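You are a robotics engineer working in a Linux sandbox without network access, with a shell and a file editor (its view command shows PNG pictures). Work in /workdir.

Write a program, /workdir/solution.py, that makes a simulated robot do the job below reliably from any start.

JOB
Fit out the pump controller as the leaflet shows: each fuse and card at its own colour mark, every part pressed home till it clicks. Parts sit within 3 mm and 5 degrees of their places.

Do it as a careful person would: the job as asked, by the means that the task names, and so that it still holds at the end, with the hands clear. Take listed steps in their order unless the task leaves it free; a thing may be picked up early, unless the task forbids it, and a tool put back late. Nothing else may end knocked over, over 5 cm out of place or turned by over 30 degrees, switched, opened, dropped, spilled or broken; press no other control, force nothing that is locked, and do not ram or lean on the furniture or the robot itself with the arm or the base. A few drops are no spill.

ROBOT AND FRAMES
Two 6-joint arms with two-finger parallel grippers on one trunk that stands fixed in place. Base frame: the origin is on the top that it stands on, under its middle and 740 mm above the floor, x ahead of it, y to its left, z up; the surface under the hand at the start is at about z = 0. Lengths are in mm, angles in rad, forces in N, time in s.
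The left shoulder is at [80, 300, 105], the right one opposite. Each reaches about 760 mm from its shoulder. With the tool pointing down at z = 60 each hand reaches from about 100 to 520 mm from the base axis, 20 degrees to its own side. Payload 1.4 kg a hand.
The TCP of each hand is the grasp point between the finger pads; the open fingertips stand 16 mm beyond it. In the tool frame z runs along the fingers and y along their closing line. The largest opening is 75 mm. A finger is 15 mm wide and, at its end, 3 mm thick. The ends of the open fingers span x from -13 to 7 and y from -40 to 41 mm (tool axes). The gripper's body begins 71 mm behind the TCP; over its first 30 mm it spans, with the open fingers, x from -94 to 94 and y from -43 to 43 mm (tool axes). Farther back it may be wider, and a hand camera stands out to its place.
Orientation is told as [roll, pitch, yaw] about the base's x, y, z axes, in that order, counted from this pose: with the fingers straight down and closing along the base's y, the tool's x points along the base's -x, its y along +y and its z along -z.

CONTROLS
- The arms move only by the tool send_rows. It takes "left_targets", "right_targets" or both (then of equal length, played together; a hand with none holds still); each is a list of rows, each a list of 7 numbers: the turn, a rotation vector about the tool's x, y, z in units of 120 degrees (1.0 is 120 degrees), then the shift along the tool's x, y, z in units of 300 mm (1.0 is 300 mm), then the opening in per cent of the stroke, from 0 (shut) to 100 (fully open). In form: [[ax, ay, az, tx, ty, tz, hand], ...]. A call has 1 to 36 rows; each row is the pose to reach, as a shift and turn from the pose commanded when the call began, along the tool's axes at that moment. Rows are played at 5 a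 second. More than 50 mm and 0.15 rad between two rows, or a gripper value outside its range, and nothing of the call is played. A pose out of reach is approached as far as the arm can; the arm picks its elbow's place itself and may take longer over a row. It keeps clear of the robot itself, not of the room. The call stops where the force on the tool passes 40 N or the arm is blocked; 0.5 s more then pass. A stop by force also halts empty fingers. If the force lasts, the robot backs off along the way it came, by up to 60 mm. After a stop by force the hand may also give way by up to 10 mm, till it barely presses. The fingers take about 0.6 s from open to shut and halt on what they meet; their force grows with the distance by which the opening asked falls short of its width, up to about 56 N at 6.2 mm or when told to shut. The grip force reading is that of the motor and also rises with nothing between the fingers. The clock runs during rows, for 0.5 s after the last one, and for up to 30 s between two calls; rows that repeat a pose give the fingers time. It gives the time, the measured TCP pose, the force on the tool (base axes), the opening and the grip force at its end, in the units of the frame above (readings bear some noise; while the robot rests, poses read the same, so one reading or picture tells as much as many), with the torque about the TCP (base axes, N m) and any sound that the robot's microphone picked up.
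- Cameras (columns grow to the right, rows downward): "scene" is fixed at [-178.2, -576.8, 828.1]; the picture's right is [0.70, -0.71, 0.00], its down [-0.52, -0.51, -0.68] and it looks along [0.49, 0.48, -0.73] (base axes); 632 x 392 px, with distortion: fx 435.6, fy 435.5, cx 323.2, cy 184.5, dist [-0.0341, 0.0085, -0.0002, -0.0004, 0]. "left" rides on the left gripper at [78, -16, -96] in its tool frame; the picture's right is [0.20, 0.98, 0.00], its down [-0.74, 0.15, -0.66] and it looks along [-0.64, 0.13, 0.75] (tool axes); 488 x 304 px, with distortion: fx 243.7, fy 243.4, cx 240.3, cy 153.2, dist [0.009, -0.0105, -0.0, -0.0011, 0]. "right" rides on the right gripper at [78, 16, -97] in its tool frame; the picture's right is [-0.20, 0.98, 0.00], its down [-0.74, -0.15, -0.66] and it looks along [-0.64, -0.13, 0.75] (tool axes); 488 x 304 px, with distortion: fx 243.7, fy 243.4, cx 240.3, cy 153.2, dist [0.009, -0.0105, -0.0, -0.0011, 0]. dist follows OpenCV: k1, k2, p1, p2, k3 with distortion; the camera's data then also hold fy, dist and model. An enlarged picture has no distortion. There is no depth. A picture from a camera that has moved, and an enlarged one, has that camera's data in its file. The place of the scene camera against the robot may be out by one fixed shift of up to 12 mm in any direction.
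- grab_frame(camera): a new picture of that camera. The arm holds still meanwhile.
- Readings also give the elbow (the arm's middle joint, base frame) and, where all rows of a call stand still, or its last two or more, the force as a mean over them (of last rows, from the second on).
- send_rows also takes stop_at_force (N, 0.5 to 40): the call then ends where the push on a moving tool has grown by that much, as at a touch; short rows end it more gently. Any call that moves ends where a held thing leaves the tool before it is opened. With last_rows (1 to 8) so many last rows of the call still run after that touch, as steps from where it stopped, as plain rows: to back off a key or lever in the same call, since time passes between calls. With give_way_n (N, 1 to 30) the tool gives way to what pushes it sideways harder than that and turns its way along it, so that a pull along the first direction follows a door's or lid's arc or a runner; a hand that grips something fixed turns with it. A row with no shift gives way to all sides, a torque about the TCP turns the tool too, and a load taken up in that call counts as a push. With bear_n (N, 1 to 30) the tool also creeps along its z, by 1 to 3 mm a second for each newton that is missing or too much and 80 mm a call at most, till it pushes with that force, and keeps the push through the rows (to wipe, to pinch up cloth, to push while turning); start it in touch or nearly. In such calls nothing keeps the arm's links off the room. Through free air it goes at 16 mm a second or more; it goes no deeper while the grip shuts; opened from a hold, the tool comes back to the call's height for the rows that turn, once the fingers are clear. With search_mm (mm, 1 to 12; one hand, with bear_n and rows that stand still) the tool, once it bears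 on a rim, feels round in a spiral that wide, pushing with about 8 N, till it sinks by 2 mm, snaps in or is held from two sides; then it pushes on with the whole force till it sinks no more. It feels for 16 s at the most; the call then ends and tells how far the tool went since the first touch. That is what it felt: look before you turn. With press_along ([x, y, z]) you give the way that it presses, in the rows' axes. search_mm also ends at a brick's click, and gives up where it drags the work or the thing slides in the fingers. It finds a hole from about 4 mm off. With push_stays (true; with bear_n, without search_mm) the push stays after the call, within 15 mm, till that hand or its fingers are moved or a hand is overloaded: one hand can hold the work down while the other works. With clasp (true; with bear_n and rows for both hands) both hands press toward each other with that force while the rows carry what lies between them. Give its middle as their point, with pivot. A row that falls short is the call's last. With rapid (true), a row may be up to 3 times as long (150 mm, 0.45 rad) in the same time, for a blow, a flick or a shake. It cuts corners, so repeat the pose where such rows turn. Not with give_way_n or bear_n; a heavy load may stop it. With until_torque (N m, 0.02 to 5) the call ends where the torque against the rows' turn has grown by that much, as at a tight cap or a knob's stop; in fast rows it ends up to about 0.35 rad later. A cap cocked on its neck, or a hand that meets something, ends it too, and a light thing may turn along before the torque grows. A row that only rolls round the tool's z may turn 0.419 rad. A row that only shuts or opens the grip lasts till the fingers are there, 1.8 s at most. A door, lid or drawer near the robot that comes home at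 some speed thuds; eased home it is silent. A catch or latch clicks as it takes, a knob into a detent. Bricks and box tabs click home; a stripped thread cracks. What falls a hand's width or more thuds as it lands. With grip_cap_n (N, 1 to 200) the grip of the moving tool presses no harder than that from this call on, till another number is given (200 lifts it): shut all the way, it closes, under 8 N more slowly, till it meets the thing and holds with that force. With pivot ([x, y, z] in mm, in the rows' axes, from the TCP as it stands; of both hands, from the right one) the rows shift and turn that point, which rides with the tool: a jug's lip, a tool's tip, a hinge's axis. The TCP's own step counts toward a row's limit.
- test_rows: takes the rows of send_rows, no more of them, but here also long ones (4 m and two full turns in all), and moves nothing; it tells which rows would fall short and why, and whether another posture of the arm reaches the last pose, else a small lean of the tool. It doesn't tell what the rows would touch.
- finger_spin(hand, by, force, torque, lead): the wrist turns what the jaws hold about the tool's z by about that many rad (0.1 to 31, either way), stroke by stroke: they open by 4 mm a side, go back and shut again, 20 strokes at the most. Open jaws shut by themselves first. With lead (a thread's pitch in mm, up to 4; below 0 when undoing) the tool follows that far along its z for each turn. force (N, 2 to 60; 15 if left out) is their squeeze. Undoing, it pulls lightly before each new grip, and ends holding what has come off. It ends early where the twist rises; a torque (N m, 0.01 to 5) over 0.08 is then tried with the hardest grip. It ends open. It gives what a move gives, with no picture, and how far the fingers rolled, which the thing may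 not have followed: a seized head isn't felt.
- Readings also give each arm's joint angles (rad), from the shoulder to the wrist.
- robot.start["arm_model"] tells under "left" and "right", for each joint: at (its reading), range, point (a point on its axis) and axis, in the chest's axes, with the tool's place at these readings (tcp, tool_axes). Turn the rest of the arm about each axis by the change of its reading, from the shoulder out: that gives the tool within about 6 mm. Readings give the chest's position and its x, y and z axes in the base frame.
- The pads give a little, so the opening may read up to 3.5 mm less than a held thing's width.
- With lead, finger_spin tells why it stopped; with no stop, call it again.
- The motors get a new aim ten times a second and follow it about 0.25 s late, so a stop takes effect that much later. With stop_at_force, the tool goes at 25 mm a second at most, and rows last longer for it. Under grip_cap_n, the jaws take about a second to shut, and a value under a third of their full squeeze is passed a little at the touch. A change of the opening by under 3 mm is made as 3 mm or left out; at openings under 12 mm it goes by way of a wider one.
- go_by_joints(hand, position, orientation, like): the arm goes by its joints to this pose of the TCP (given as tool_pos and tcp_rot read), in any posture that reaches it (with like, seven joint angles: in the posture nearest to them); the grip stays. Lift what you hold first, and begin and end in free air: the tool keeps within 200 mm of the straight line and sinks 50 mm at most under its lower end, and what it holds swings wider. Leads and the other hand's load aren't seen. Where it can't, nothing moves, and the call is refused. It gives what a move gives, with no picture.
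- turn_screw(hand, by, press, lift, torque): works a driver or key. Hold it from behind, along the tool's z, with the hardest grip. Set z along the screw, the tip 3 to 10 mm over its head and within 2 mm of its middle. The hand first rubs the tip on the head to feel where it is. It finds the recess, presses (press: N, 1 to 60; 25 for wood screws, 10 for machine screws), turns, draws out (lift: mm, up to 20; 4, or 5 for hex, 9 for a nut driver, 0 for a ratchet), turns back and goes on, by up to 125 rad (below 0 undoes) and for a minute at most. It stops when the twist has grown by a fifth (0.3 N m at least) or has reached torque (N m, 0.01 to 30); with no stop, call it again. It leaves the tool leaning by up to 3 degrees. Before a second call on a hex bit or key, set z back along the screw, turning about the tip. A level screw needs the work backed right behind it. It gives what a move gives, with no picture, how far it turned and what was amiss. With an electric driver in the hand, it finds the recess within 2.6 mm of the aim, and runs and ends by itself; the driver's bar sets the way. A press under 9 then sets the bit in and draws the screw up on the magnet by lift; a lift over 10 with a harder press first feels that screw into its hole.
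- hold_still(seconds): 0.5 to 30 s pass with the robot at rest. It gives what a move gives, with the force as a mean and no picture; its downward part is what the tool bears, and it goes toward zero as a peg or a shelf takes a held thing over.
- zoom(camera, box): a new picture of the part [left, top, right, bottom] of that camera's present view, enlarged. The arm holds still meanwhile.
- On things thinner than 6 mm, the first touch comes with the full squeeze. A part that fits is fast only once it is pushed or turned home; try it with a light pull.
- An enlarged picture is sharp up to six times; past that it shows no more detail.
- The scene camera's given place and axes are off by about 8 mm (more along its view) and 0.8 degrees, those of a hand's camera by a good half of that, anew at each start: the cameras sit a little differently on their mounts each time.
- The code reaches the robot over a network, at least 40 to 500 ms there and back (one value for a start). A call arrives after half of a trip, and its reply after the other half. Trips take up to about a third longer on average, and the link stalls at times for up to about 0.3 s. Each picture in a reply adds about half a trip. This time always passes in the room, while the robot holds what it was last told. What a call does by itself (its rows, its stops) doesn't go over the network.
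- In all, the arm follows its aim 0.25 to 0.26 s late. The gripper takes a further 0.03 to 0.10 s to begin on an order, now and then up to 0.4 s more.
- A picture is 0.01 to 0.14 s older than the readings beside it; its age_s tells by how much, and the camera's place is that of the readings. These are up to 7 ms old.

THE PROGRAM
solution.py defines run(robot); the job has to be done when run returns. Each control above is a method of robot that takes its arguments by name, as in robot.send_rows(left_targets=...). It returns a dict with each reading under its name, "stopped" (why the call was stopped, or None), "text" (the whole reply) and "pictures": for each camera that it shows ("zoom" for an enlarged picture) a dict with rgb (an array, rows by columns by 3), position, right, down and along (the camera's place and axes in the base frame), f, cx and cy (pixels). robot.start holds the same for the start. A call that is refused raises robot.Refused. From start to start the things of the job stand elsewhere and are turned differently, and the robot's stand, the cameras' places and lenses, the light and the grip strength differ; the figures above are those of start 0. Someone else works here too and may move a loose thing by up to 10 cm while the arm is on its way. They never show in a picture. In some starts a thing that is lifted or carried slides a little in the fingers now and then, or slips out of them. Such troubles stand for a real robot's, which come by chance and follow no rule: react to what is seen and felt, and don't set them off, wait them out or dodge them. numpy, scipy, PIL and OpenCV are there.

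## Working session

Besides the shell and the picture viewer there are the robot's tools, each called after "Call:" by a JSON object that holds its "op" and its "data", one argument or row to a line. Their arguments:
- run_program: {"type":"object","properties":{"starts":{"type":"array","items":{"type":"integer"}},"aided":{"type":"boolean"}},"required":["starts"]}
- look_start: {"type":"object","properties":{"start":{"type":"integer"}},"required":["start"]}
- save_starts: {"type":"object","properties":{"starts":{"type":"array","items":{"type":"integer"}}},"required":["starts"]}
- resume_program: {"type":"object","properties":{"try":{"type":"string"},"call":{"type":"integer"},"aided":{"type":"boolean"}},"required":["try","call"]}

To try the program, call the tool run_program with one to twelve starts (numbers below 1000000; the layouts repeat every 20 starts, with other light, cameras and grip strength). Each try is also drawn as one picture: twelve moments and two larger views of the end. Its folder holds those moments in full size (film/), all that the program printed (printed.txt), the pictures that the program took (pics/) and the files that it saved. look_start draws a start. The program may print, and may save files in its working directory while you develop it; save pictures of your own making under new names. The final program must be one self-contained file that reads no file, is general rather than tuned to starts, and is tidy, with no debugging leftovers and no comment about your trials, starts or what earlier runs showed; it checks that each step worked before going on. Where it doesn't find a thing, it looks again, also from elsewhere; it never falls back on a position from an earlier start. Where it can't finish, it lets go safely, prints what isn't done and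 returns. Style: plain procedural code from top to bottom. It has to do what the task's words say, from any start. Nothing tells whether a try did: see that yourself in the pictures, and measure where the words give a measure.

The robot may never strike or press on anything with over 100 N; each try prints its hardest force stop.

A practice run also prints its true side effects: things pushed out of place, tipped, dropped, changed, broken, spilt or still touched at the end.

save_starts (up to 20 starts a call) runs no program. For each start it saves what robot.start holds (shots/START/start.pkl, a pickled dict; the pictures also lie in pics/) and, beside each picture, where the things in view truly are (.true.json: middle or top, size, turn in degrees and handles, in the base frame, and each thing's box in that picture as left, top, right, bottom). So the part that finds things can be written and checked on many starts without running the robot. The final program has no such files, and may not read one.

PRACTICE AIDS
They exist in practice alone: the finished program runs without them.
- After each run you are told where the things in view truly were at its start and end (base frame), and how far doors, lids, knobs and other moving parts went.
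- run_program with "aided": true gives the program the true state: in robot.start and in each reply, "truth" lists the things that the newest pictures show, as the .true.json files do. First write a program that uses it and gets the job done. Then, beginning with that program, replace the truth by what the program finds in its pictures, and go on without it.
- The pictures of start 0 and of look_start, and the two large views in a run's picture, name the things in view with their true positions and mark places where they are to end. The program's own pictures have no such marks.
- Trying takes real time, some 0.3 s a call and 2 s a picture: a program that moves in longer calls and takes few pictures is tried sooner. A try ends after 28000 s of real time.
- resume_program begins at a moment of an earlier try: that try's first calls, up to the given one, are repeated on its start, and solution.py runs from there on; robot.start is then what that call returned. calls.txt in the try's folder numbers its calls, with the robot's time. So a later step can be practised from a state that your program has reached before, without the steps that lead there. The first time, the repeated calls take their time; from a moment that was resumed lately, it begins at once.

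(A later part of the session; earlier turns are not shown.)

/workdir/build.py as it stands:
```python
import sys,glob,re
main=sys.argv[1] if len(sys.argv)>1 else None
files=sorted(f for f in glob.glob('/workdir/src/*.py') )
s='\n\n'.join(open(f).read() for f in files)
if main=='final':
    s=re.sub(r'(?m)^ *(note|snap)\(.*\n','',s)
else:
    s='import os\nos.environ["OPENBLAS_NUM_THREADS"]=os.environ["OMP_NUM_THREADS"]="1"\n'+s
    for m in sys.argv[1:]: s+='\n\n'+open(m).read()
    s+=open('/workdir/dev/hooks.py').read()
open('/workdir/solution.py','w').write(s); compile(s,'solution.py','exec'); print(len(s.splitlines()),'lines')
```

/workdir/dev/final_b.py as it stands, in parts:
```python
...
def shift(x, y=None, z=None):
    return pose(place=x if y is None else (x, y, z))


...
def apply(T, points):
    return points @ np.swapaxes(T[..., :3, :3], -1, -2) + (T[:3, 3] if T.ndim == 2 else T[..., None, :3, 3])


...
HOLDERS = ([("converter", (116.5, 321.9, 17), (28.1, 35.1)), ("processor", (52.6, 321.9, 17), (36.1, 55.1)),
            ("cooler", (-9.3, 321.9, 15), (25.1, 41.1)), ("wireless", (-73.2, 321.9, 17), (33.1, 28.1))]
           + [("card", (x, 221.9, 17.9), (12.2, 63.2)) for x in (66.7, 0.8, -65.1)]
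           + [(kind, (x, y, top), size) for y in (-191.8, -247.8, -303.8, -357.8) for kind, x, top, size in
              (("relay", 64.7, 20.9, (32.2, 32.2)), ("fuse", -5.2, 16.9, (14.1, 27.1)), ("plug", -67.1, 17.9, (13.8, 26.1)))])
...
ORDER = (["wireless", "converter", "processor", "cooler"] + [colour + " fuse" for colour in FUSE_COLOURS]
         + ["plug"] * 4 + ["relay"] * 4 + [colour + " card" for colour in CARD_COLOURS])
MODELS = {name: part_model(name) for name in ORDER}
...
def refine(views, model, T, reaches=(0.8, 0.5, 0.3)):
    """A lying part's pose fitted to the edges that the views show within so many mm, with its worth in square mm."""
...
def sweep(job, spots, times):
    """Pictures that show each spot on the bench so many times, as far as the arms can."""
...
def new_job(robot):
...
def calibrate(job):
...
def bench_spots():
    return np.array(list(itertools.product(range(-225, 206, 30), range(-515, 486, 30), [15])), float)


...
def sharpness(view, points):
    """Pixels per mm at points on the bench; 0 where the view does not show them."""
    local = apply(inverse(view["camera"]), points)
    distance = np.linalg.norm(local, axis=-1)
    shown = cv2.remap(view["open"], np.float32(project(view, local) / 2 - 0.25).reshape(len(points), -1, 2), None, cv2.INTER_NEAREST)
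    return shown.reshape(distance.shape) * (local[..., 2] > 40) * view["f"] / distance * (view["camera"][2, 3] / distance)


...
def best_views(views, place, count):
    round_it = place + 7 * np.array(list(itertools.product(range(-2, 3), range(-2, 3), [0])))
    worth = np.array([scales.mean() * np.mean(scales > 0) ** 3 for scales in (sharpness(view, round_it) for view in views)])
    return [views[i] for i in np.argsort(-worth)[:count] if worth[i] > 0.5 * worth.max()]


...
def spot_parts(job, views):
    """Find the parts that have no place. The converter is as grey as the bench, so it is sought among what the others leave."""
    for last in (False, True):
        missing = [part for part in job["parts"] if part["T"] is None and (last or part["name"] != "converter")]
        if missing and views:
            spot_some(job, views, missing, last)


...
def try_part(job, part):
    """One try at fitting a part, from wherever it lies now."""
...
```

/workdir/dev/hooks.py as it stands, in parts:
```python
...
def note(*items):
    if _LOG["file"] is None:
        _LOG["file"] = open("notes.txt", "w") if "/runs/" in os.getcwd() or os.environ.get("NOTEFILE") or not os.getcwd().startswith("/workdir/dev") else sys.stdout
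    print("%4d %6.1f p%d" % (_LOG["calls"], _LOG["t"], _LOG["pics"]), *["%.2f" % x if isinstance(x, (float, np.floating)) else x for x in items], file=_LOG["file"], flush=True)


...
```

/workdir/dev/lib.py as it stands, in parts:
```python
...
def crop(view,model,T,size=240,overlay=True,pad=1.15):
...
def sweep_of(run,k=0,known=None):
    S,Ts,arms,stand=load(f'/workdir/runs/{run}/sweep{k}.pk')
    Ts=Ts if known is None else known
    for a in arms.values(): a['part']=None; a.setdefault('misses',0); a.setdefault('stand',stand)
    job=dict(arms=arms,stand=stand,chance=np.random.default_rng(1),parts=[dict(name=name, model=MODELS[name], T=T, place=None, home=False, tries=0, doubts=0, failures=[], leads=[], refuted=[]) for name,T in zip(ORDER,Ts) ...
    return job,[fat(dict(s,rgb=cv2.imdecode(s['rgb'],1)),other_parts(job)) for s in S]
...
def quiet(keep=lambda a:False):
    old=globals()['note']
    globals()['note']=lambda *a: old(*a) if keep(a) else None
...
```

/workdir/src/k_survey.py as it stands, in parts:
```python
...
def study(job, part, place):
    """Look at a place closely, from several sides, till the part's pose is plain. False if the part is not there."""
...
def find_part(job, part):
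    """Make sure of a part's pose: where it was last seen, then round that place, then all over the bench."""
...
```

Call:
{"op": "run_program", "data": {
  "starts": [214,211,234,254],
  "aided": true
}}

```text
start 214: the program did not end by itself; ended at 156 s after 91 calls; force stops 0; side effects: none; picture: runs/035_start214/film.png
truly, at the start (base frame, mm): converter module middle [495.0, 45.0, 18.0], turned 28.0 degrees; wireless module middle [228.0, 53.0, 16.0], turned -146.0 degrees; processor module middle [481.0, -18.0, 17.0], turned 15.0 degrees; finned cooler middle [112.0, 91.0, 11.0], turned -48.0 degrees; yellow blade fuse middle [325.0, -442.0, 20.0], turned -90.0 degrees; blue blade fuse middle [336.0, -644.0, 6.0], turned 171.0 degrees; green blade fuse middle [343.0, -487.0, 11.0], turned -6.0 degrees; terminal plug middle [238.0, -436.0, 15.0], turned -16.0 degrees; terminal plug middle [228.0, -680.0, 7.0], turned -121.0 degrees; terminal plug middle [196.0, -495.0, 8.0], turned 133.0 degrees; terminal plug middle [194.0, -643.0, 7.0], turned 156.0 degrees; cube relay middle [515.0, -233.0, 21.0], turned 167.0 degrees; cube relay middle [475.0, -491.0, 21.0], turned 142.0 degrees; cube relay middle [395.0, -554.0, 29.0], turned -90.0 degrees; cube relay middle [449.0, -542.0, 21.0], turned 127.0 degrees; red output card middle [301.0, -3.0, 12.0], turned -87.0 degrees
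truly, at the end (base frame, mm): converter module middle [495.0, 45.0, 18.0], turned 28.0 degrees; wireless module middle [228.0, 53.0, 16.0], turned -146.0 degrees; processor module middle [481.0, -18.0, 17.0], turned 15.0 degrees; finned cooler middle [112.0, 91.0, 11.0], turned -48.0 degrees; red blade fuse middle [325.0, -554.0, 20.0], turned -90.0 degrees; yellow blade fuse middle [325.0, -442.0, 20.0], turned -90.0 degrees; blue blade fuse middle [336.0, -644.0, 6.0], turned 171.0 degrees; green blade fuse middle [343.0, -487.0, 11.0], turned -6.0 degrees; terminal plug middle [238.0, -436.0, 15.0], turned -16.0 degrees; terminal plug middle [228.0, -680.0, 7.0], turned -121.0 degrees; terminal plug middle [194.0, -643.0, 7.0], turned 156.0 degrees; cube relay middle [515.0, -233.0, 21.0], turned 167.0 degrees; cube relay middle [475.0, -491.0, 21.0], turned 142.0 degrees; cube relay middle [395.0, -554.0, 29.0], turned -90.0 degrees; cube relay middle [449.0, -542.0, 21.0], turned 127.0 degrees; red output card middle [301.0, -3.0, 12.0], turned -87.0 degrees
Traceback (most recent call last):
  File "solution.py", line 2742, in run
    _run(Logged(robot))
    ~~~~^^^^^^^^^^^^^^^
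  File "solution.py", line 2669, in run
    raise KeyboardInterrupt("survey only: not a job attempt")
KeyboardInterrupt: survey only: not a job attempt

start 211: the program did not end by itself; ended at 151 s after 89 calls; force stops 0; side effects: none; picture: runs/035_start211/film.png
truly, at the start (base frame, mm): converter module middle [363.0, 309.0, 13.0], turned -168.0 degrees; wireless module middle [293.0, 273.0, 16.0], turned -133.0 degrees; processor module middle [423.0, 291.0, 16.0], turned 91.0 degrees; finned cooler middle [235.0, 287.0, 14.0], turned 127.0 degrees; red blade fuse middle [302.0, -438.0, 11.0], turned 0.0 degrees; yellow blade fuse middle [338.0, -319.0, 11.0], turned 174.0 degrees; blue blade fuse middle [360.0, -526.0, 3.0], turned 160.0 degrees; green blade fuse middle [248.0, -372.0, 11.0], turned -95.0 degrees; terminal plug middle [303.0, -280.0, 15.0], turned 53.0 degrees; terminal plug middle [289.0, -522.0, 7.0], turned -118.0 degrees; terminal plug middle [177.0, -441.0, 7.0], turned -128.0 degrees; terminal plug middle [234.0, -502.0, 7.0], turned 162.0 degrees; cube relay middle [488.0, -272.0, 21.0], turned -144.0 degrees; cube relay middle [434.0, -330.0, 21.0], turned -149.0 degrees; cube relay middle [496.0, -371.0, 21.0], turned 140.0 degrees; cube relay middle [395.0, -458.0, 29.0], turned -90.0 degrees
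truly, at the end (base frame, mm): converter module middle [363.0, 309.0, 13.0], turned -168.0 degrees; wireless module middle [293.0, 273.0, 16.0], turned -133.0 degrees; processor module middle [423.0, 291.0, 16.0], turned 91.0 degrees; finned cooler middle [235.0, 287.0, 14.0], turned 127.0 degrees; red blade fuse middle [302.0, -438.0, 11.0], turned 0.0 degrees; yellow blade fuse middle [338.0, -319.0, 11.0], turned 174.0 degrees; blue blade fuse middle [360.0, -526.0, 3.0], turned 160.0 degrees; green blade fuse middle [248.0, -372.0, 11.0], turned -95.0 degrees; terminal plug middle [303.0, -280.0, 15.0], turned 53.0 degrees; terminal plug middle [289.0, -522.0, 7.0], turned -118.0 degrees; terminal plug middle [177.0, -441.0, 7.0], turned -128.0 degrees; terminal plug middle [234.0, -502.0, 7.0], turned 162.0 degrees; cube relay middle [488.0, -272.0, 21.0], turned -144.0 degrees; cube relay middle [434.0, -330.0, 21.0], turned -149.0 degrees; cube relay middle [496.0, -371.0, 21.0], turned 140.0 degrees; cube relay middle [395.0, -458.0, 29.0], turned -90.0 degrees
Traceback (most recent call last):
  File "solution.py", line 2742, in run
    _run(Logged(robot))
    ~~~~^^^^^^^^^^^^^^^
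  File "solution.py", line 2669, in run
    raise KeyboardInterrupt("survey only: not a job attempt")
KeyboardInterrupt: survey only: not a job attempt

start 234: the program did not end by itself; ended at 183 s after 90 calls; force stops 0; side effects: none; picture: runs/035_start234/film.png
truly, at the start (base frame, mm): converter module middle [495.0, 45.0, 18.0], turned 28.0 degrees; wireless module middle [228.0, 53.0, 16.0], turned -146.0 degrees; processor module middle [481.0, -18.0, 17.0], turned 15.0 degrees; finned cooler middle [112.0, 91.0, 11.0], turned -48.0 degrees; yellow blade fuse middle [325.0, -442.0, 20.0], turned -90.0 degrees; blue blade fuse middle [336.0, -644.0, 6.0], turned 171.0 degrees; green blade fuse middle [343.0, -487.0, 11.0], turned -6.0 degrees; terminal plug middle [238.0, -436.0, 15.0], turned -16.0 degrees; terminal plug middle [228.0, -680.0, 7.0], turned -121.0 degrees; terminal plug middle [196.0, -495.0, 8.0], turned 133.0 degrees; terminal plug middle [194.0, -643.0, 7.0], turned 156.0 degrees; cube relay middle [515.0, -233.0, 21.0], turned 167.0 degrees; cube relay middle [475.0, -491.0, 21.0], turned 142.0 degrees; cube relay middle [395.0, -554.0, 29.0], turned -90.0 degrees; cube relay middle [449.0, -542.0, 21.0], turned 127.0 degrees; red output card middle [301.0, -3.0, 12.0], turned -87.0 degrees
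truly, at the end (base frame, mm): converter module middle [495.0, 45.0, 18.0], turned 28.0 degrees; wireless module middle [228.0, 53.0, 16.0], turned -146.0 degrees; processor module middle [481.0, -18.0, 17.0], turned 15.0 degrees; finned cooler middle [112.0, 91.0, 11.0], turned -48.0 degrees; green blade fuse middle [343.0, -487.0, 11.0], turned -6.0 degrees; terminal plug middle [238.0, -436.0, 15.0], turned -16.0 degrees; terminal plug middle [228.0, -680.0, 7.0], turned -121.0 degrees; terminal plug middle [196.0, -495.0, 8.0], turned 133.0 degrees; terminal plug middle [194.0, -643.0, 7.0], turned 156.0 degrees; cube relay middle [515.0, -233.0, 21.0], turned 167.0 degrees; cube relay middle [475.0, -491.0, 21.0], turned 142.0 degrees; cube relay middle [395.0, -554.0, 29.0], turned -90.0 degrees; cube relay middle [449.0, -542.0, 21.0], turned 127.0 degrees; red output card middle [301.0, -3.0, 12.0], turned -87.0 degrees; white sensor card middle [120.0, -113.0, 4.0], turned -7.0 degrees; yellow input card middle [398.0, 28.0, 16.0], turned 0.0 degrees
Traceback (most recent call last):
  File "solution.py", line 2742, in run
    _run(Logged(robot))
    ~~~~^^^^^^^^^^^^^^^
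  File "solution.py", line 2669, in run
    raise KeyboardInterrupt("survey only: not a job attempt")
KeyboardInterrupt: survey only: not a job attempt

start 254: the program did not end by itself; ended at 179 s after 100 calls; force stops 0; side effects: none; picture: runs/035_start254/film.png
truly, at the start (base frame, mm): converter module middle [495.0, 45.0, 18.0], turned 28.0 degrees; wireless module middle [228.0, 53.0, 16.0], turned -146.0 degrees; processor module middle [481.0, -18.0, 17.0], turned 15.0 degrees; finned cooler middle [112.0, 91.0, 11.0], turned -48.0 degrees; yellow blade fuse middle [325.0, -442.0, 20.0], turned -90.0 degrees; blue blade fuse middle [336.0, -644.0, 6.0], turned 171.0 degrees; green blade fuse middle [343.0, -487.0, 11.0], turned -6.0 degrees; terminal plug middle [238.0, -436.0, 15.0], turned -16.0 degrees; terminal plug middle [228.0, -680.0, 7.0], turned -121.0 degrees; terminal plug middle [196.0, -495.0, 8.0], turned 133.0 degrees; terminal plug middle [194.0, -643.0, 7.0], turned 156.0 degrees; cube relay middle [515.0, -233.0, 21.0], turned 167.0 degrees; cube relay middle [475.0, -491.0, 21.0], turned 142.0 degrees; cube relay middle [395.0, -554.0, 29.0], turned -90.0 degrees; cube relay middle [449.0, -542.0, 21.0], turned 127.0 degrees; red output card middle [301.0, -3.0, 12.0], turned -87.0 degrees
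truly, at the end (base frame, mm): converter module middle [495.0, 45.0, 18.0], turned 28.0 degrees; wireless module middle [228.0, 53.0, 16.0], turned -146.0 degrees; processor module middle [481.0, -18.0, 17.0], turned 15.0 degrees; red blade fuse middle [325.0, -554.0, 20.0], turned -90.0 degrees; blue blade fuse middle [336.0, -644.0, 6.0], turned 171.0 degrees; green blade fuse middle [343.0, -487.0, 11.0], turned -6.0 degrees; terminal plug middle [238.0, -436.0, 15.0], turned -16.0 degrees; terminal plug middle [228.0, -680.0, 7.0], turned -121.0 degrees; terminal plug middle [196.0, -495.0, 8.0], turned 133.0 degrees; terminal plug middle [194.0, -643.0, 7.0], turned 156.0 degrees; cube relay middle [515.0, -233.0, 21.0], turned 167.0 degrees; cube relay middle [475.0, -491.0, 21.0], turned 142.0 degrees; cube relay middle [395.0, -554.0, 29.0], turned -90.0 degrees; cube relay middle [449.0, -542.0, 21.0], turned 127.0 degrees; red output card middle [301.0, -3.0, 12.0], turned -87.0 degrees; white sensor card middle [120.0, -113.0, 4.0], turned -7.0 degrees
Traceback (most recent call last):
  File "solution.py", line 2742, in run
    _run(Logged(robot))
    ~~~~^^^^^^^^^^^^^^^
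  File "solution.py", line 2669, in run
    raise KeyboardInterrupt("survey only: not a job attempt")
KeyboardInterrupt: survey only: not a job attempt
```

```bash
cd /workdir && cp dev/final_b.py solution.py && ls runs | tail -4 && ls runs/035_start214
```

```text
035_start211
035_start214
035_start234
035_start254
calls.txt
film
film.png
log.pk
notes.txt
pics
printed.txt
solution.py
sweep0.pk
truth.pk
```

```bash
cd /workdir/dev && cat > d1.py <<'E'
from lib import *
quiet()
ims=[]
for run in sys.argv[1:]:
    job,V=sweep_of(run)
    red=np.array([-5.,-304,0])
    top=min((np.array(t) for k,t,_ in HOLDERS if k=='fuse'),key=lambda t:np.linalg.norm((t-red)[:2]))
    shown=best_views(V,top,2)
    f=refine(shown,MODELS['red fuse'],shift(top))
    print(run,'holder',top,'scales',[float(sharpness(v,top[None]+np.zeros((1,3))).mean()) for v in shown],{k:round(float(f[k]),2) for k in ('worth','colour','support')})
    for v in shown: ims+= [crop(v,MODELS['red fuse'],f['T'],overlay=False,pad=2),crop(v,MODELS['red fuse'],f['T'],pad=2)]
    t=time.time(); spot_parts(job,V)
    for p in job['parts']:
        print('   ',p['name'],None if p['T'] is None else apply(p['T'],p['model']['middle']).round(0), [l.round(0).tolist() for l in p['leads'][:5]] if p['name'] in('red fuse','converter') else '')
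while len(ims)%4: ims.append(ims[0]*0)
cv2.imwrite('/workdir/v/s.png',np.vstack([np.hstack(ims[i:i+4]) for i in range(0,len(ims),4)])[...,::-1])
E
time python d1.py 035_start214 035_start234 035_start254
```

```text
035_start214 holder [  -5.2 -303.8   16.9] scales [1.0993089577833206, 0.9391306845659898] {'worth': 366.48, 'colour': -0.59, 'support': 0.48}
    wireless [-102.  303.   17.] 
    converter [164. 295.  18.] [[174.0, 297.0, 13.0], [165.0, 294.0, 13.0], [177.0, 315.0, 13.0], [189.0, 294.0, 13.0], [153.0, 42.0, 13.0]]
    processor [151. 232.  18.] 
    cooler [-218.  341.   11.] 
    red fuse [-48. 224.  16.] [[-45.0, 219.0, 13.0], [-45.0, 240.0, 13.0], [-45.0, 261.0, 13.0], [-48.0, 282.0, 13.0]]
    yellow fuse [  -5. -192.   19.] 
    blue fuse [   7. -386.    9.] 
    green fuse [  13. -237.   11.] 
    plug [ -92. -186.   15.] 
    plug [-134. -244.    9.] 
    plug [-104. -428.   10.] 
    plug [-136. -393.    8.] 
    relay [185.  17.  20.] 
    relay [  65. -304.   29.] 
    relay [ 119. -292.   20.] 
    relay [ 145. -240.   21.] 
    red card [-29. 247.  12.] 
    white card [-210.  137.    6.] 
    yellow card [ 68. 278.  17.] 
035_start234 holder [  -5.2 -303.8   16.9] scales [1.0417537327883586, 0.9446215375637812] {'worth': 890.05, 'colour': 0.53, 'support': 0.6}
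    wireless [-101.  303.   17.] 
    converter [165. 295.  18.] [[174.0, 294.0, 13.0], [165.0, 294.0, 13.0], [189.0, 294.0, 13.0], [198.0, 294.0, 13.0], [-51.0, 108.0, 29.0]]
    processor [150. 233.  19.] 
    cooler [-218.  342.   11.] 
    red fuse [  -5. -304.   21.] [[-45.0, 219.0, 13.0], [-45.0, 240.0, 13.0], [-48.0, 261.0, 13.0], [-9.0, -303.0, 13.0], [-5.0, -304.0, 17.0]]
    yellow fuse [  -5. -192.   20.] 
    blue fuse [   8. -386.    7.] 
    green fuse [  13. -237.   11.] 
    plug [-134. -244.    7.] 
    plug [-102. -429.    7.] 
    plug [-135. -393.    8.] 
    plug [ -92. -186.   15.] 
    relay [184.  17.  22.] 
    relay [ 119. -292.   21.] 
    relay [ 146. -245.   27.] 
    relay [  65. -304.   29.] 
    red card [-29. 247.  13.] 
    white card [-210.  137.    4.] 
    yellow card [ 68. 278.  17.] 
035_start254 holder [  -5.2 -303.8   16.9] scales [1.1426745405455767, 0.7097486753784372] {'worth': 604.57, 'colour': 0.42, 'support': 0.53}
    wireless [-103.  303.   16.] 
    converter [-235.  478.   13.] [[-228.0, 486.0, 13.0], [189.0, 297.0, 13.0], [177.0, 297.0, 13.0], [165.0, 297.0, 13.0], [-51.0, 105.0, 29.0]]
    processor [151. 232.  18.] 
    cooler [-216.  357.   15.] 
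    red fuse [  -5. -304.   21.] [[-48.0, 264.0, 13.0], [-45.0, 222.0, 13.0], [-45.0, 243.0, 13.0], [-6.0, -303.0, 13.0], [-5.0, -304.0, 17.0]]
    yellow fuse [ 81. 260.  12.] 
    blue fuse [   6. -393.    6.] 
    green fuse [  13. -237.   12.] 
    plug [ -92. -186.   15.] 
    plug [-133. -244.    9.] 
    plug [-136. -393.    7.] 
    plug [-102. -430.    7.] 
    relay [184.  17.  21.] 
    relay [ 145. -240.   21.] 
    relay [ 118. -292.   22.] 
    relay [  65. -303.   29.] 
    red card [-29. 248.  11.] 
    white card [-210.  137.    3.] 
    yellow card [ 56. 278.  17.] 
real	1m26.380s
user	1m25.687s
sys	0m0.546s
```

View /workdir/v/s.png

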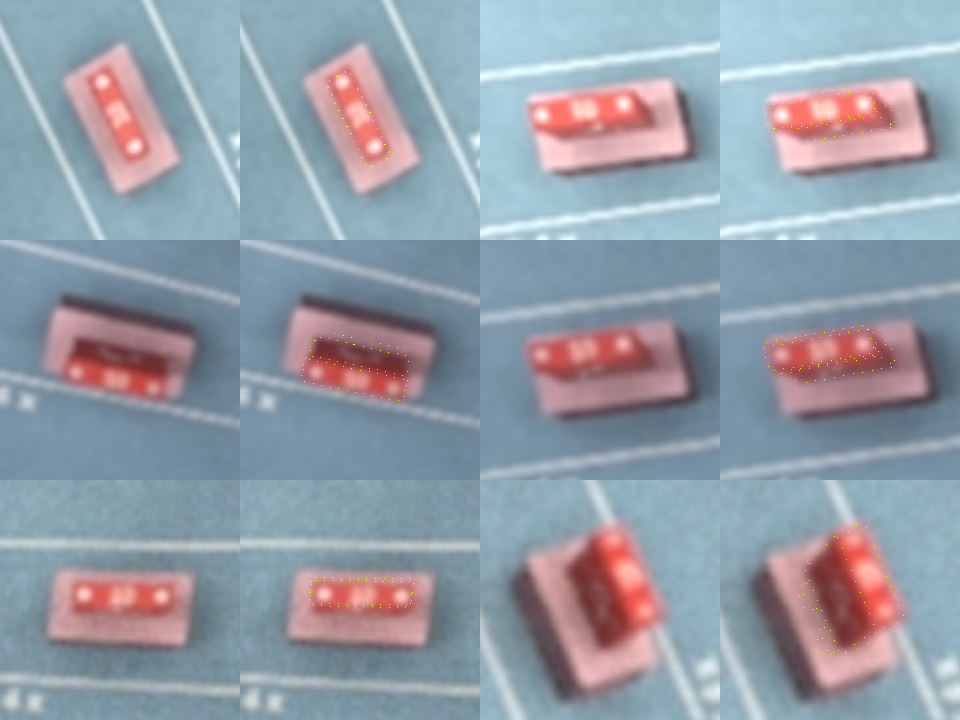

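```bash
cd /workdir && cat > dev/strip.py <<'E'
import sys,glob,cv2,os,numpy as np
run,lo,hi,step,out=sys.argv[1],int(sys.argv[2]),int(sys.argv[3]),int(sys.argv[4]),sys.argv[5]
num=lambda f:int(os.path.basename(f).split('_')[0])
fs=[f for f in sorted(glob.glob('/workdir/runs/%s/pics/*_zoom.png'%run),key=num) if lo<=num(f)<=hi][::step]
ims=[]
for f in fs:
    im=cv2.resize(cv2.imread(f),(160,100),interpolation=cv2.INTER_AREA); im=np.uint8(255*(im/255)**.8)
    cv2.putText(im,'%d'%num(f),(2,11),0,.4,(255,0,255),1); ims.append(im)
while len(ims)%10: ims.append(ims[0]*0)
cv2.imwrite(out,np.vstack([np.hstack(ims[i:i+10]) for i in range(0,len(ims),10)])); print(len(fs))
E
python dev/strip.py 034_start211 300 520 1 v/s1.png; python dev/strip.py 034_start219 115 1740 3 v/s2.png; python dev/strip.py 034_start212 115 1740 3 v/s3.png; sed -n '/^def pick(/,/^def hand_over/p' solution.py
```

```text
72
143
123
def pick(job, part, step):
    """Take a part up. A last look from just above tells whether it still lies as it did."""
    arm, model = step["arm"], part["model"]
    park(job, other_arm(job, arm))
    if not travel(job, arm, posture(arm, part["T"] @ step["T"] @ shift(0, 0, -STAND_OFF)), step["width"] + 6 + step["room"]):
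        blame(part, "pick", step)
        return False
    before = part["T"]
    view = photograph(job, arm, part["place"], span_of(model) + 35, [part])
    fit = follow_part(view, model, before, doubt_of(2, 1.2 if view["fixed"] else 2.5), doubt_of(7, 4))
    if not made_out(fit) or fit["colour"] < -0.35:
        part["doubts"] += 1
        if part["doubts"] > 1:
            blame(part, "pick", step)
        return False
    settle(part, fit["T"], view["camera"][:3, 3])
    goal = part["T"] @ step["T"]
    distance, angle = gap(before, part["T"], model["middle"])
    if distance > 6 or angle > 10:
        return False
    tips = apply(goal, hand_points(step["width"])[HAND_SKIN[:, 2] > 10])
    clearance = (tips[:, 2] - ground(tips)).min()
    goal = shift(0, 0, -0.6 - min(clearance, 0) if -3 < clearance < 1.5 else 0) @ goal
    held = creep(job, arm, goal, (26, 14, 6)) and grip(job, arm, part, part["T"], step)
    if not rise(job, arm, 40) and held:
        held = work_loose(job, arm)
    if not held:
        blame(part, "pick", step)
    return held


def hand_over(job, part, giving, taking):
```

View /workdir/v/s1.png

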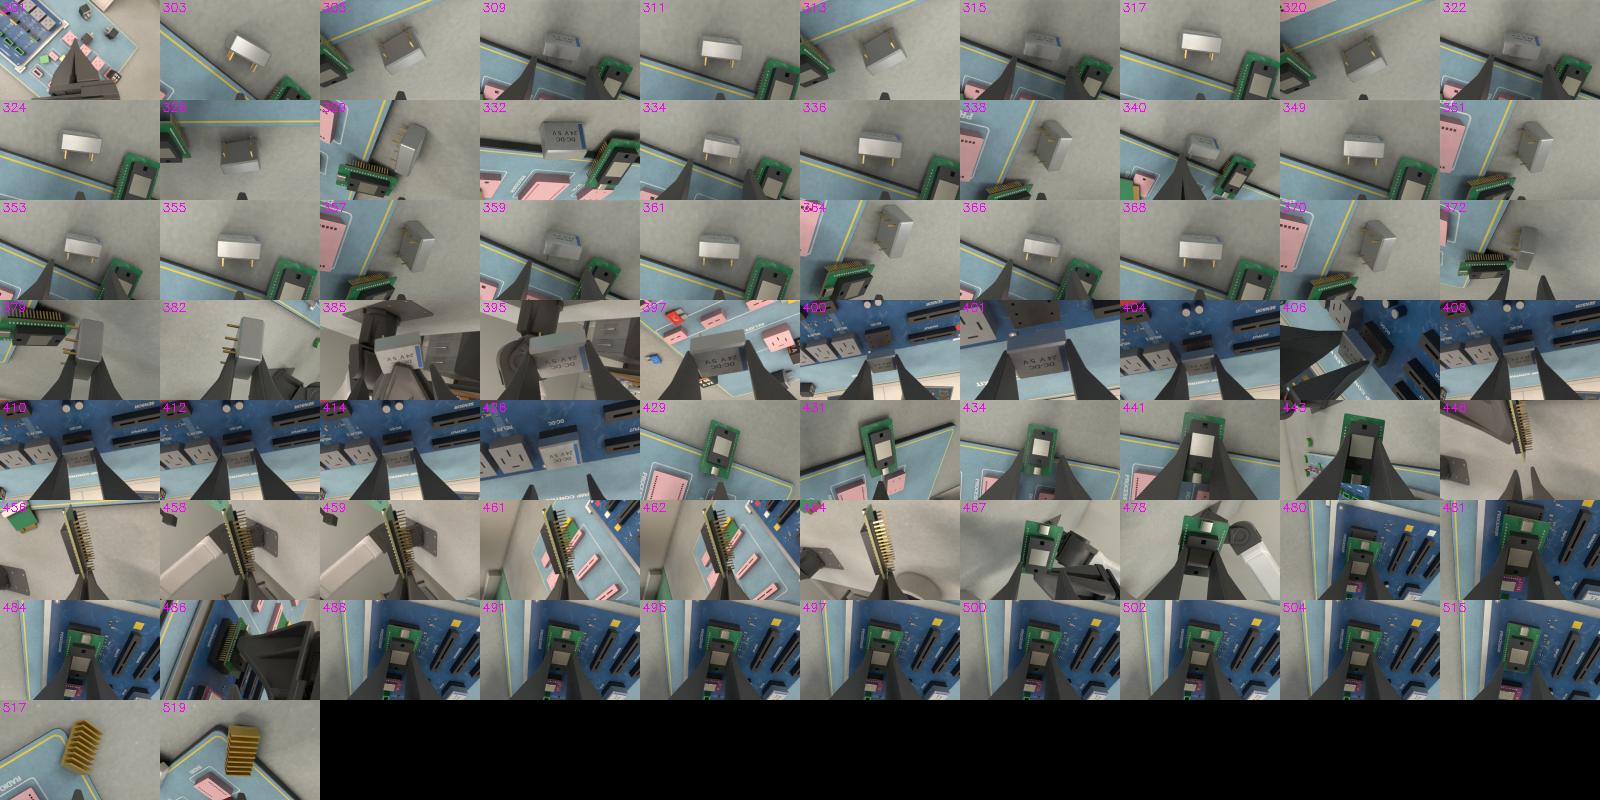

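View /workdir/v/s2.png

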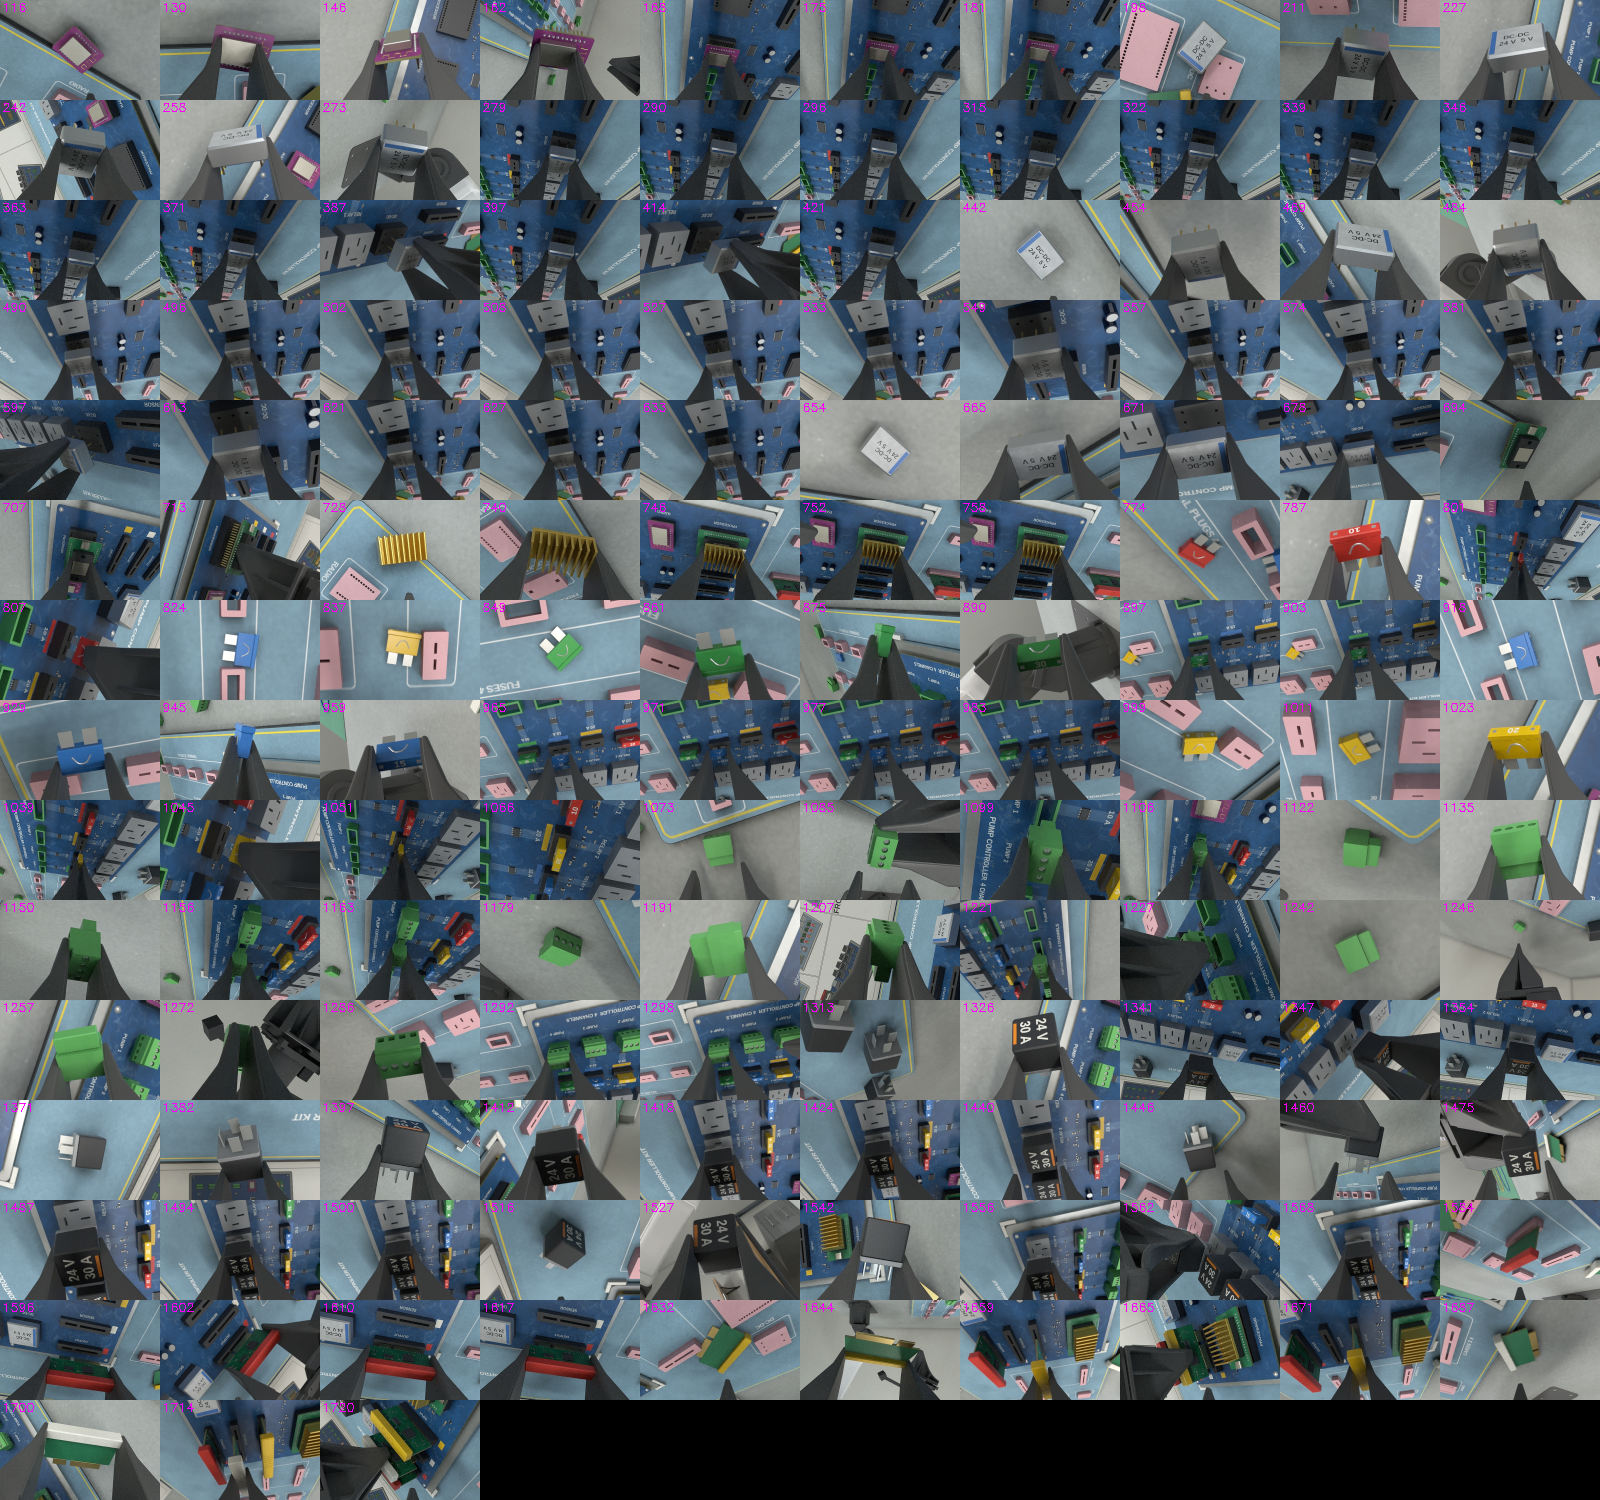

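View /workdir/v/s3.png

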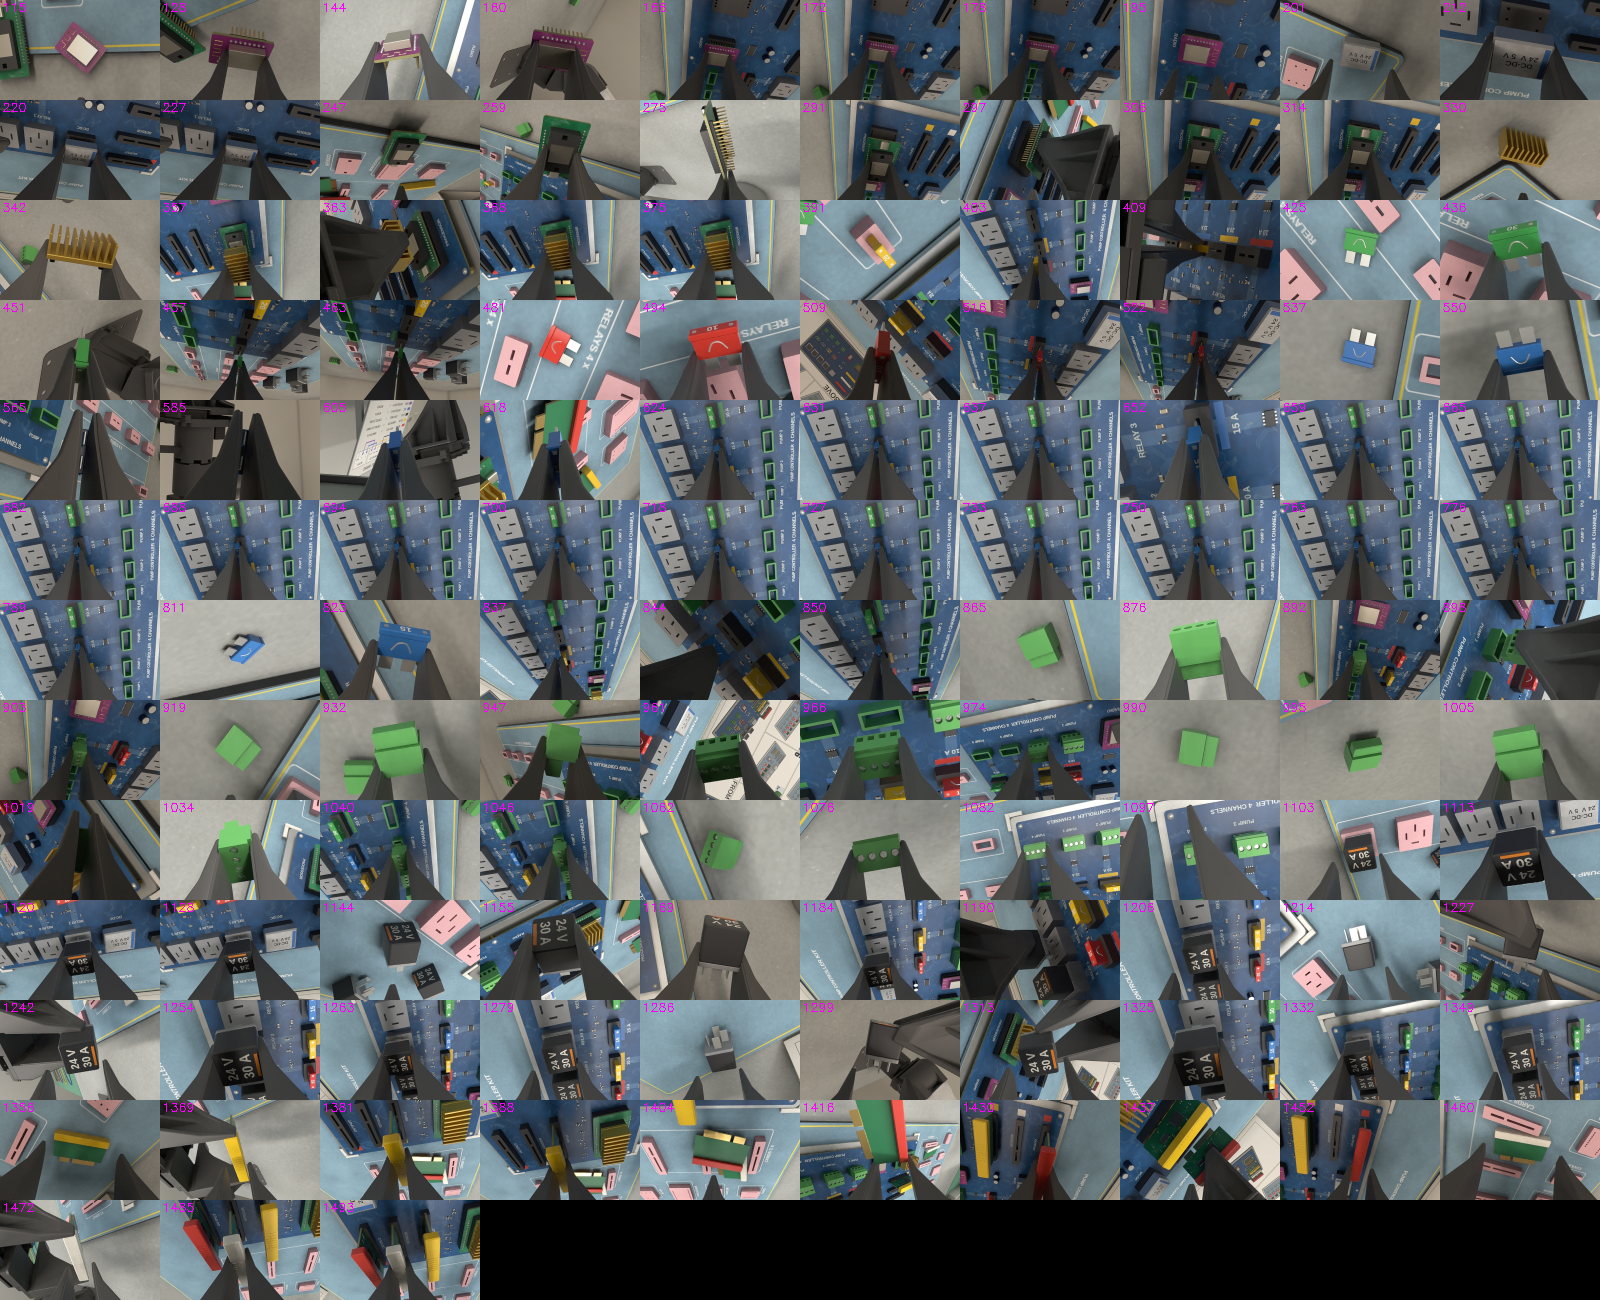

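```bash
cd /workdir && cp -r src dev/src_bak8 && sed -n '/^def find_part/,$p' src/k_survey.py && sed -n '/^def follow_part/,/^def clamped/p' src/m_work.py && sed -n '/^def blame/,/^def work_loose/p' src/m_work.py && sed -n '/^def pick(/,/^def hand_over/p' src/m_work.py && sed -n '/^def grudge/,/^def with_room/p' src/l_plan.py && sed -n '/^def grip(/,/^def look_in_hand/p' src/m_work.py; grep -n doubts src/*.py; grep -n "^HOLDERS" -A8 src/*.py
```

```text
def find_part(job, part):
    """Make sure of a part's pose: where it was last seen, then round that place, then all over the bench."""
    part["refuted"] = []
    if part["T"] is not None:
        part["place"] = apply(part["T"], part["model"]["middle"])
    for reach in (0, 135, 2000):
        if reach == 2000 or reach and part["place"] is not None:
            note("search", part["name"], reach, part["place"])
            spots = bench_spots()
            if reach < 2000:
                spots = spots[np.linalg.norm((spots - part["place"])[:, :2], axis=1) < reach]
            spot_parts(job, sweep(job, spots, 2))
        if part["T"] is not None and study(job, part, apply(part["T"], part["model"]["middle"])):
            return True
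        if reach or part["place"] is None:
            leads = [place for place in part["leads"] if all(np.linalg.norm(place - other) > 12 for other in part["refuted"])]
            part["leads"] = []
            if any(study(job, part, place) for place in leads[:3]):
                return True
    return False
def follow_part(view, model, T, doubt, wider):
    """Track a part; if that fails or it has gone far, try with more doubt."""
    fit = track(view, model, T, doubt)
    step = departure(T, fit["seen"], model["middle"])
    if fit["support"] < 0.38 or fit["colour"] < 0.8 or step @ np.linalg.solve(doubt, step) > 9:
        second = track(view, model, T, wider)
        if second["score"] > fit["score"] - 0.03 * abs(fit["score"]):
            fit = second
    snap("track", view, model, fit["seen"])
    return fit


def made_out(fit):
    return fit["count"] > 10 and (fit["support"] > 0.42 and fit["colour"] > -1.2 or fit["support"] > 0.22 and fit["colour"] > 0.2)


def outlined(fit):
    """For a part that is known to be in a hand, where the light may spoil its colours, a good outline will do."""
    return made_out(fit) or fit["count"] > 10 and fit["support"] > 0.48


def clamped(arm):
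def blame(part, task, step):
    part["failures"].append((task, step["arm"]["name"], step["T"]))


def work_loose(job, arm):
def pick(job, part, step):
    """Take a part up. A last look from just above tells whether it still lies as it did."""
    arm, model = step["arm"], part["model"]
    park(job, other_arm(job, arm))
    if not travel(job, arm, posture(arm, part["T"] @ step["T"] @ shift(0, 0, -STAND_OFF)), step["width"] + 6 + step["room"]):
        note("no way to pick")
        blame(part, "pick", step)
        return False
    before = part["T"]
    view = photograph(job, arm, part["place"], span_of(model) + 35, [part])
    fit = follow_part(view, model, before, doubt_of(2, 1.2 if view["fixed"] else 2.5), doubt_of(7, 4))
    note("before pick", fit["support"], fit["colour"], departure(before, fit["T"], model["middle"]) / ([DEG] * 3 + [1] * 3))
    if not made_out(fit) or fit["colour"] < -0.35:
        part["doubts"] += 1
        if part["doubts"] > 1:
            blame(part, "pick", step)
        return False
    settle(part, fit["T"], view["camera"][:3, 3])
    goal = part["T"] @ step["T"]
    distance, angle = gap(before, part["T"], model["middle"])
    if distance > 6 or angle > 10:
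        return False
    tips = apply(goal, hand_points(step["width"])[HAND_SKIN[:, 2] > 10])
    clearance = (tips[:, 2] - ground(tips)).min()
    goal = shift(0, 0, -0.6 - min(clearance, 0) if -3 < clearance < 1.5 else 0) @ goal
    note("pick", arm["name"], step["room"], clearance, goal[:3, 2], goal[:3, 3])
    held = creep(job, arm, goal, (26, 14, 6)) and grip(job, arm, part, part["T"], step)
    if not rise(job, arm, 40) and held:
        held = work_loose(job, arm)
    if not held:
        blame(part, "pick", step)
    return held


def hand_over(job, part, giving, taking):
def grudge(part, hand, table, task):
    """The cost of grasps like those that have failed at a task before."""
    return sum(1.5 * (name == hand and failed_at == task) * (np.einsum("nij,ij->n", table["T"][:, :3, :3], T[:3, :3]) > 2.75)
               for failed_at, name, T in part["failures"])


def with_room(heights, table, tools, costs, open_by):
def grip(job, arm, part, T, step):
    """Shut the fingers on a part that has this pose; if they catch on something wider, once more a little less deep.

    False, with the fingers open again, if the width tells of a miss."""
    opening = arm["opening"]
    for last in (False, True):
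        tool = tool_pose(arm)
        set_fingers(job, arm, 0)
        note("shut", arm["width"], step["width"])
        excess = arm["width"] + 0.8 - step["width"]
        if arm["width"] > 0.3 and abs(excess) < 1.7:
            arm.update(part=part, in_hand=inverse(tool) @ T, closing=np.abs(step["T"][:3, 1]).argmax(),
                       contact=step["contact"], held_width=arm["width"])
            arm["in_hand"] = clamped(arm)
            return True
        set_fingers(job, arm, opening)
        if last or excess < 0 or not creep(job, arm, T @ step["T"] @ shift(0, 0, -1.3), (7,)):
            return False


def look_in_hand(job, arm, slack):
src/i_look.py:308:                  tries=0, doubts=0, failures=[], leads=[], refuted=[]) for name in ORDER]
src/m_work.py:67:    doubts = [to_part @ np.diag(np.square([1.2 * DEG, 3.5 * mm * DEG, 1.2 * DEG, mm, 0.5, mm])) @ to_part.T for mm in (slack, 4)]
src/m_work.py:68:    fit = follow_part(view, model, T, *doubts)
src/m_work.py:103:        part["doubts"] += 1
src/m_work.py:104:        if part["doubts"] > 1:
src/b_kit.py:52:HOLDERS = ([("converter", (116.5, 321.9, 17), (28.1, 35.1)), ("processor", (52.6, 321.9, 17), (36.1, 55.1)),
src/b_kit.py-53-            ("cooler", (-9.3, 321.9, 15), (25.1, 41.1)), ("wireless", (-73.2, 321.9, 17), (33.1, 28.1))]
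src/b_kit.py-54-           + [("card", (x, 221.9, 17.9), (12.2, 63.2)) for x in (66.7, 0.8, -65.1)]
src/b_kit.py-55-           + [(kind, (x, y, top), size) for y in (-191.8, -247.8, -303.8, -357.8) for kind, x, top, size in
src/b_kit.py-56-              (("relay", 64.7, 20.9, (32.2, 32.2)), ("fuse", -5.2, 16.9, (14.1, 27.1)), ("plug", -67.1, 17.9, (13.8, 26.1)))])
src/b_kit.py-57-PRINTED_FRAMES = [(116.3, 321.8, 37.2, 49.2), (52.5, 321.8, 45.1, 69.4), (-9.4, 321.8, 35.3, 53.2), (-73.2, 321.8, 45.3, 41.2),
src/b_kit.py-58-                  (0.6, 221.9, 161, 81.4), (64.5, -274.9, 47.2, 207.2), (-5.3, -274.9, 31.3, 207.2), (-68.2, -274.9, 33.2, 207.2)]
src/b_kit.py-59-
src/b_kit.py-60-
```

```bash
cd /workdir && python - <<'E'
f='src/k_survey.py'; s=open(f).read()
a='''            if any(study(job, part, place) for place in leads[:3]):
                return True
    return False
'''
b='''            if any(study(job, part, place) for place in leads[:3]):
                return True
    return any(study(job, part, np.array(top, float)) for kind, top, _ in HOLDERS if kind == part["model"]["kind"])
'''
assert a in s; s=s.replace(a,b)
a='''then round that place, then all over the bench."""'''
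b='''then round that place, all over the bench, and in the holders."""'''
assert a in s; s=s.replace(a,b); open(f,'w').write(s)
E
cat > dev/x_near.py <<'E'
def run(robot):
    job = new_job(robot)
    calibrate(job)
    spots = bench_spots()
    spot_parts(job, sweep(job, spots[(np.abs(spots[:, :2]) > (70, 130)).any(1)], 2))
    if abs(job["stand"][1, 3] - 250) < 20:
        part = job["parts"][ORDER.index("red fuse")]
        job["at_hand"] = part
        found = find_part(job, part)
        note("FOUND", found, part["place"])
        for name in ("red fuse", "blue fuse", "plug", "relay", "white card", "converter", "processor", "cooler", "wireless"):
            part = job["parts"][ORDER.index(name)]
            job["at_hand"] = part
            kept = dict(part)
            for kind, top, _ in HOLDERS:
                if kind == part["model"]["kind"]:
                    part.update(T=None, refuted=[])
                    note("HOLDER", name, top, study(job, part, np.array(top, float)), part["place"])
            part.update(kept)
    else:
        for name in ("wireless", "converter"):
            part = job["parts"][ORDER.index(name)]
            while not part["home"] and part["tries"] < 9:
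                try_part(job, part)
    raise KeyboardInterrupt("diagnostic only: not a job attempt")
E
python build.py dev/x_near.py
```

```text
2762 lines
```

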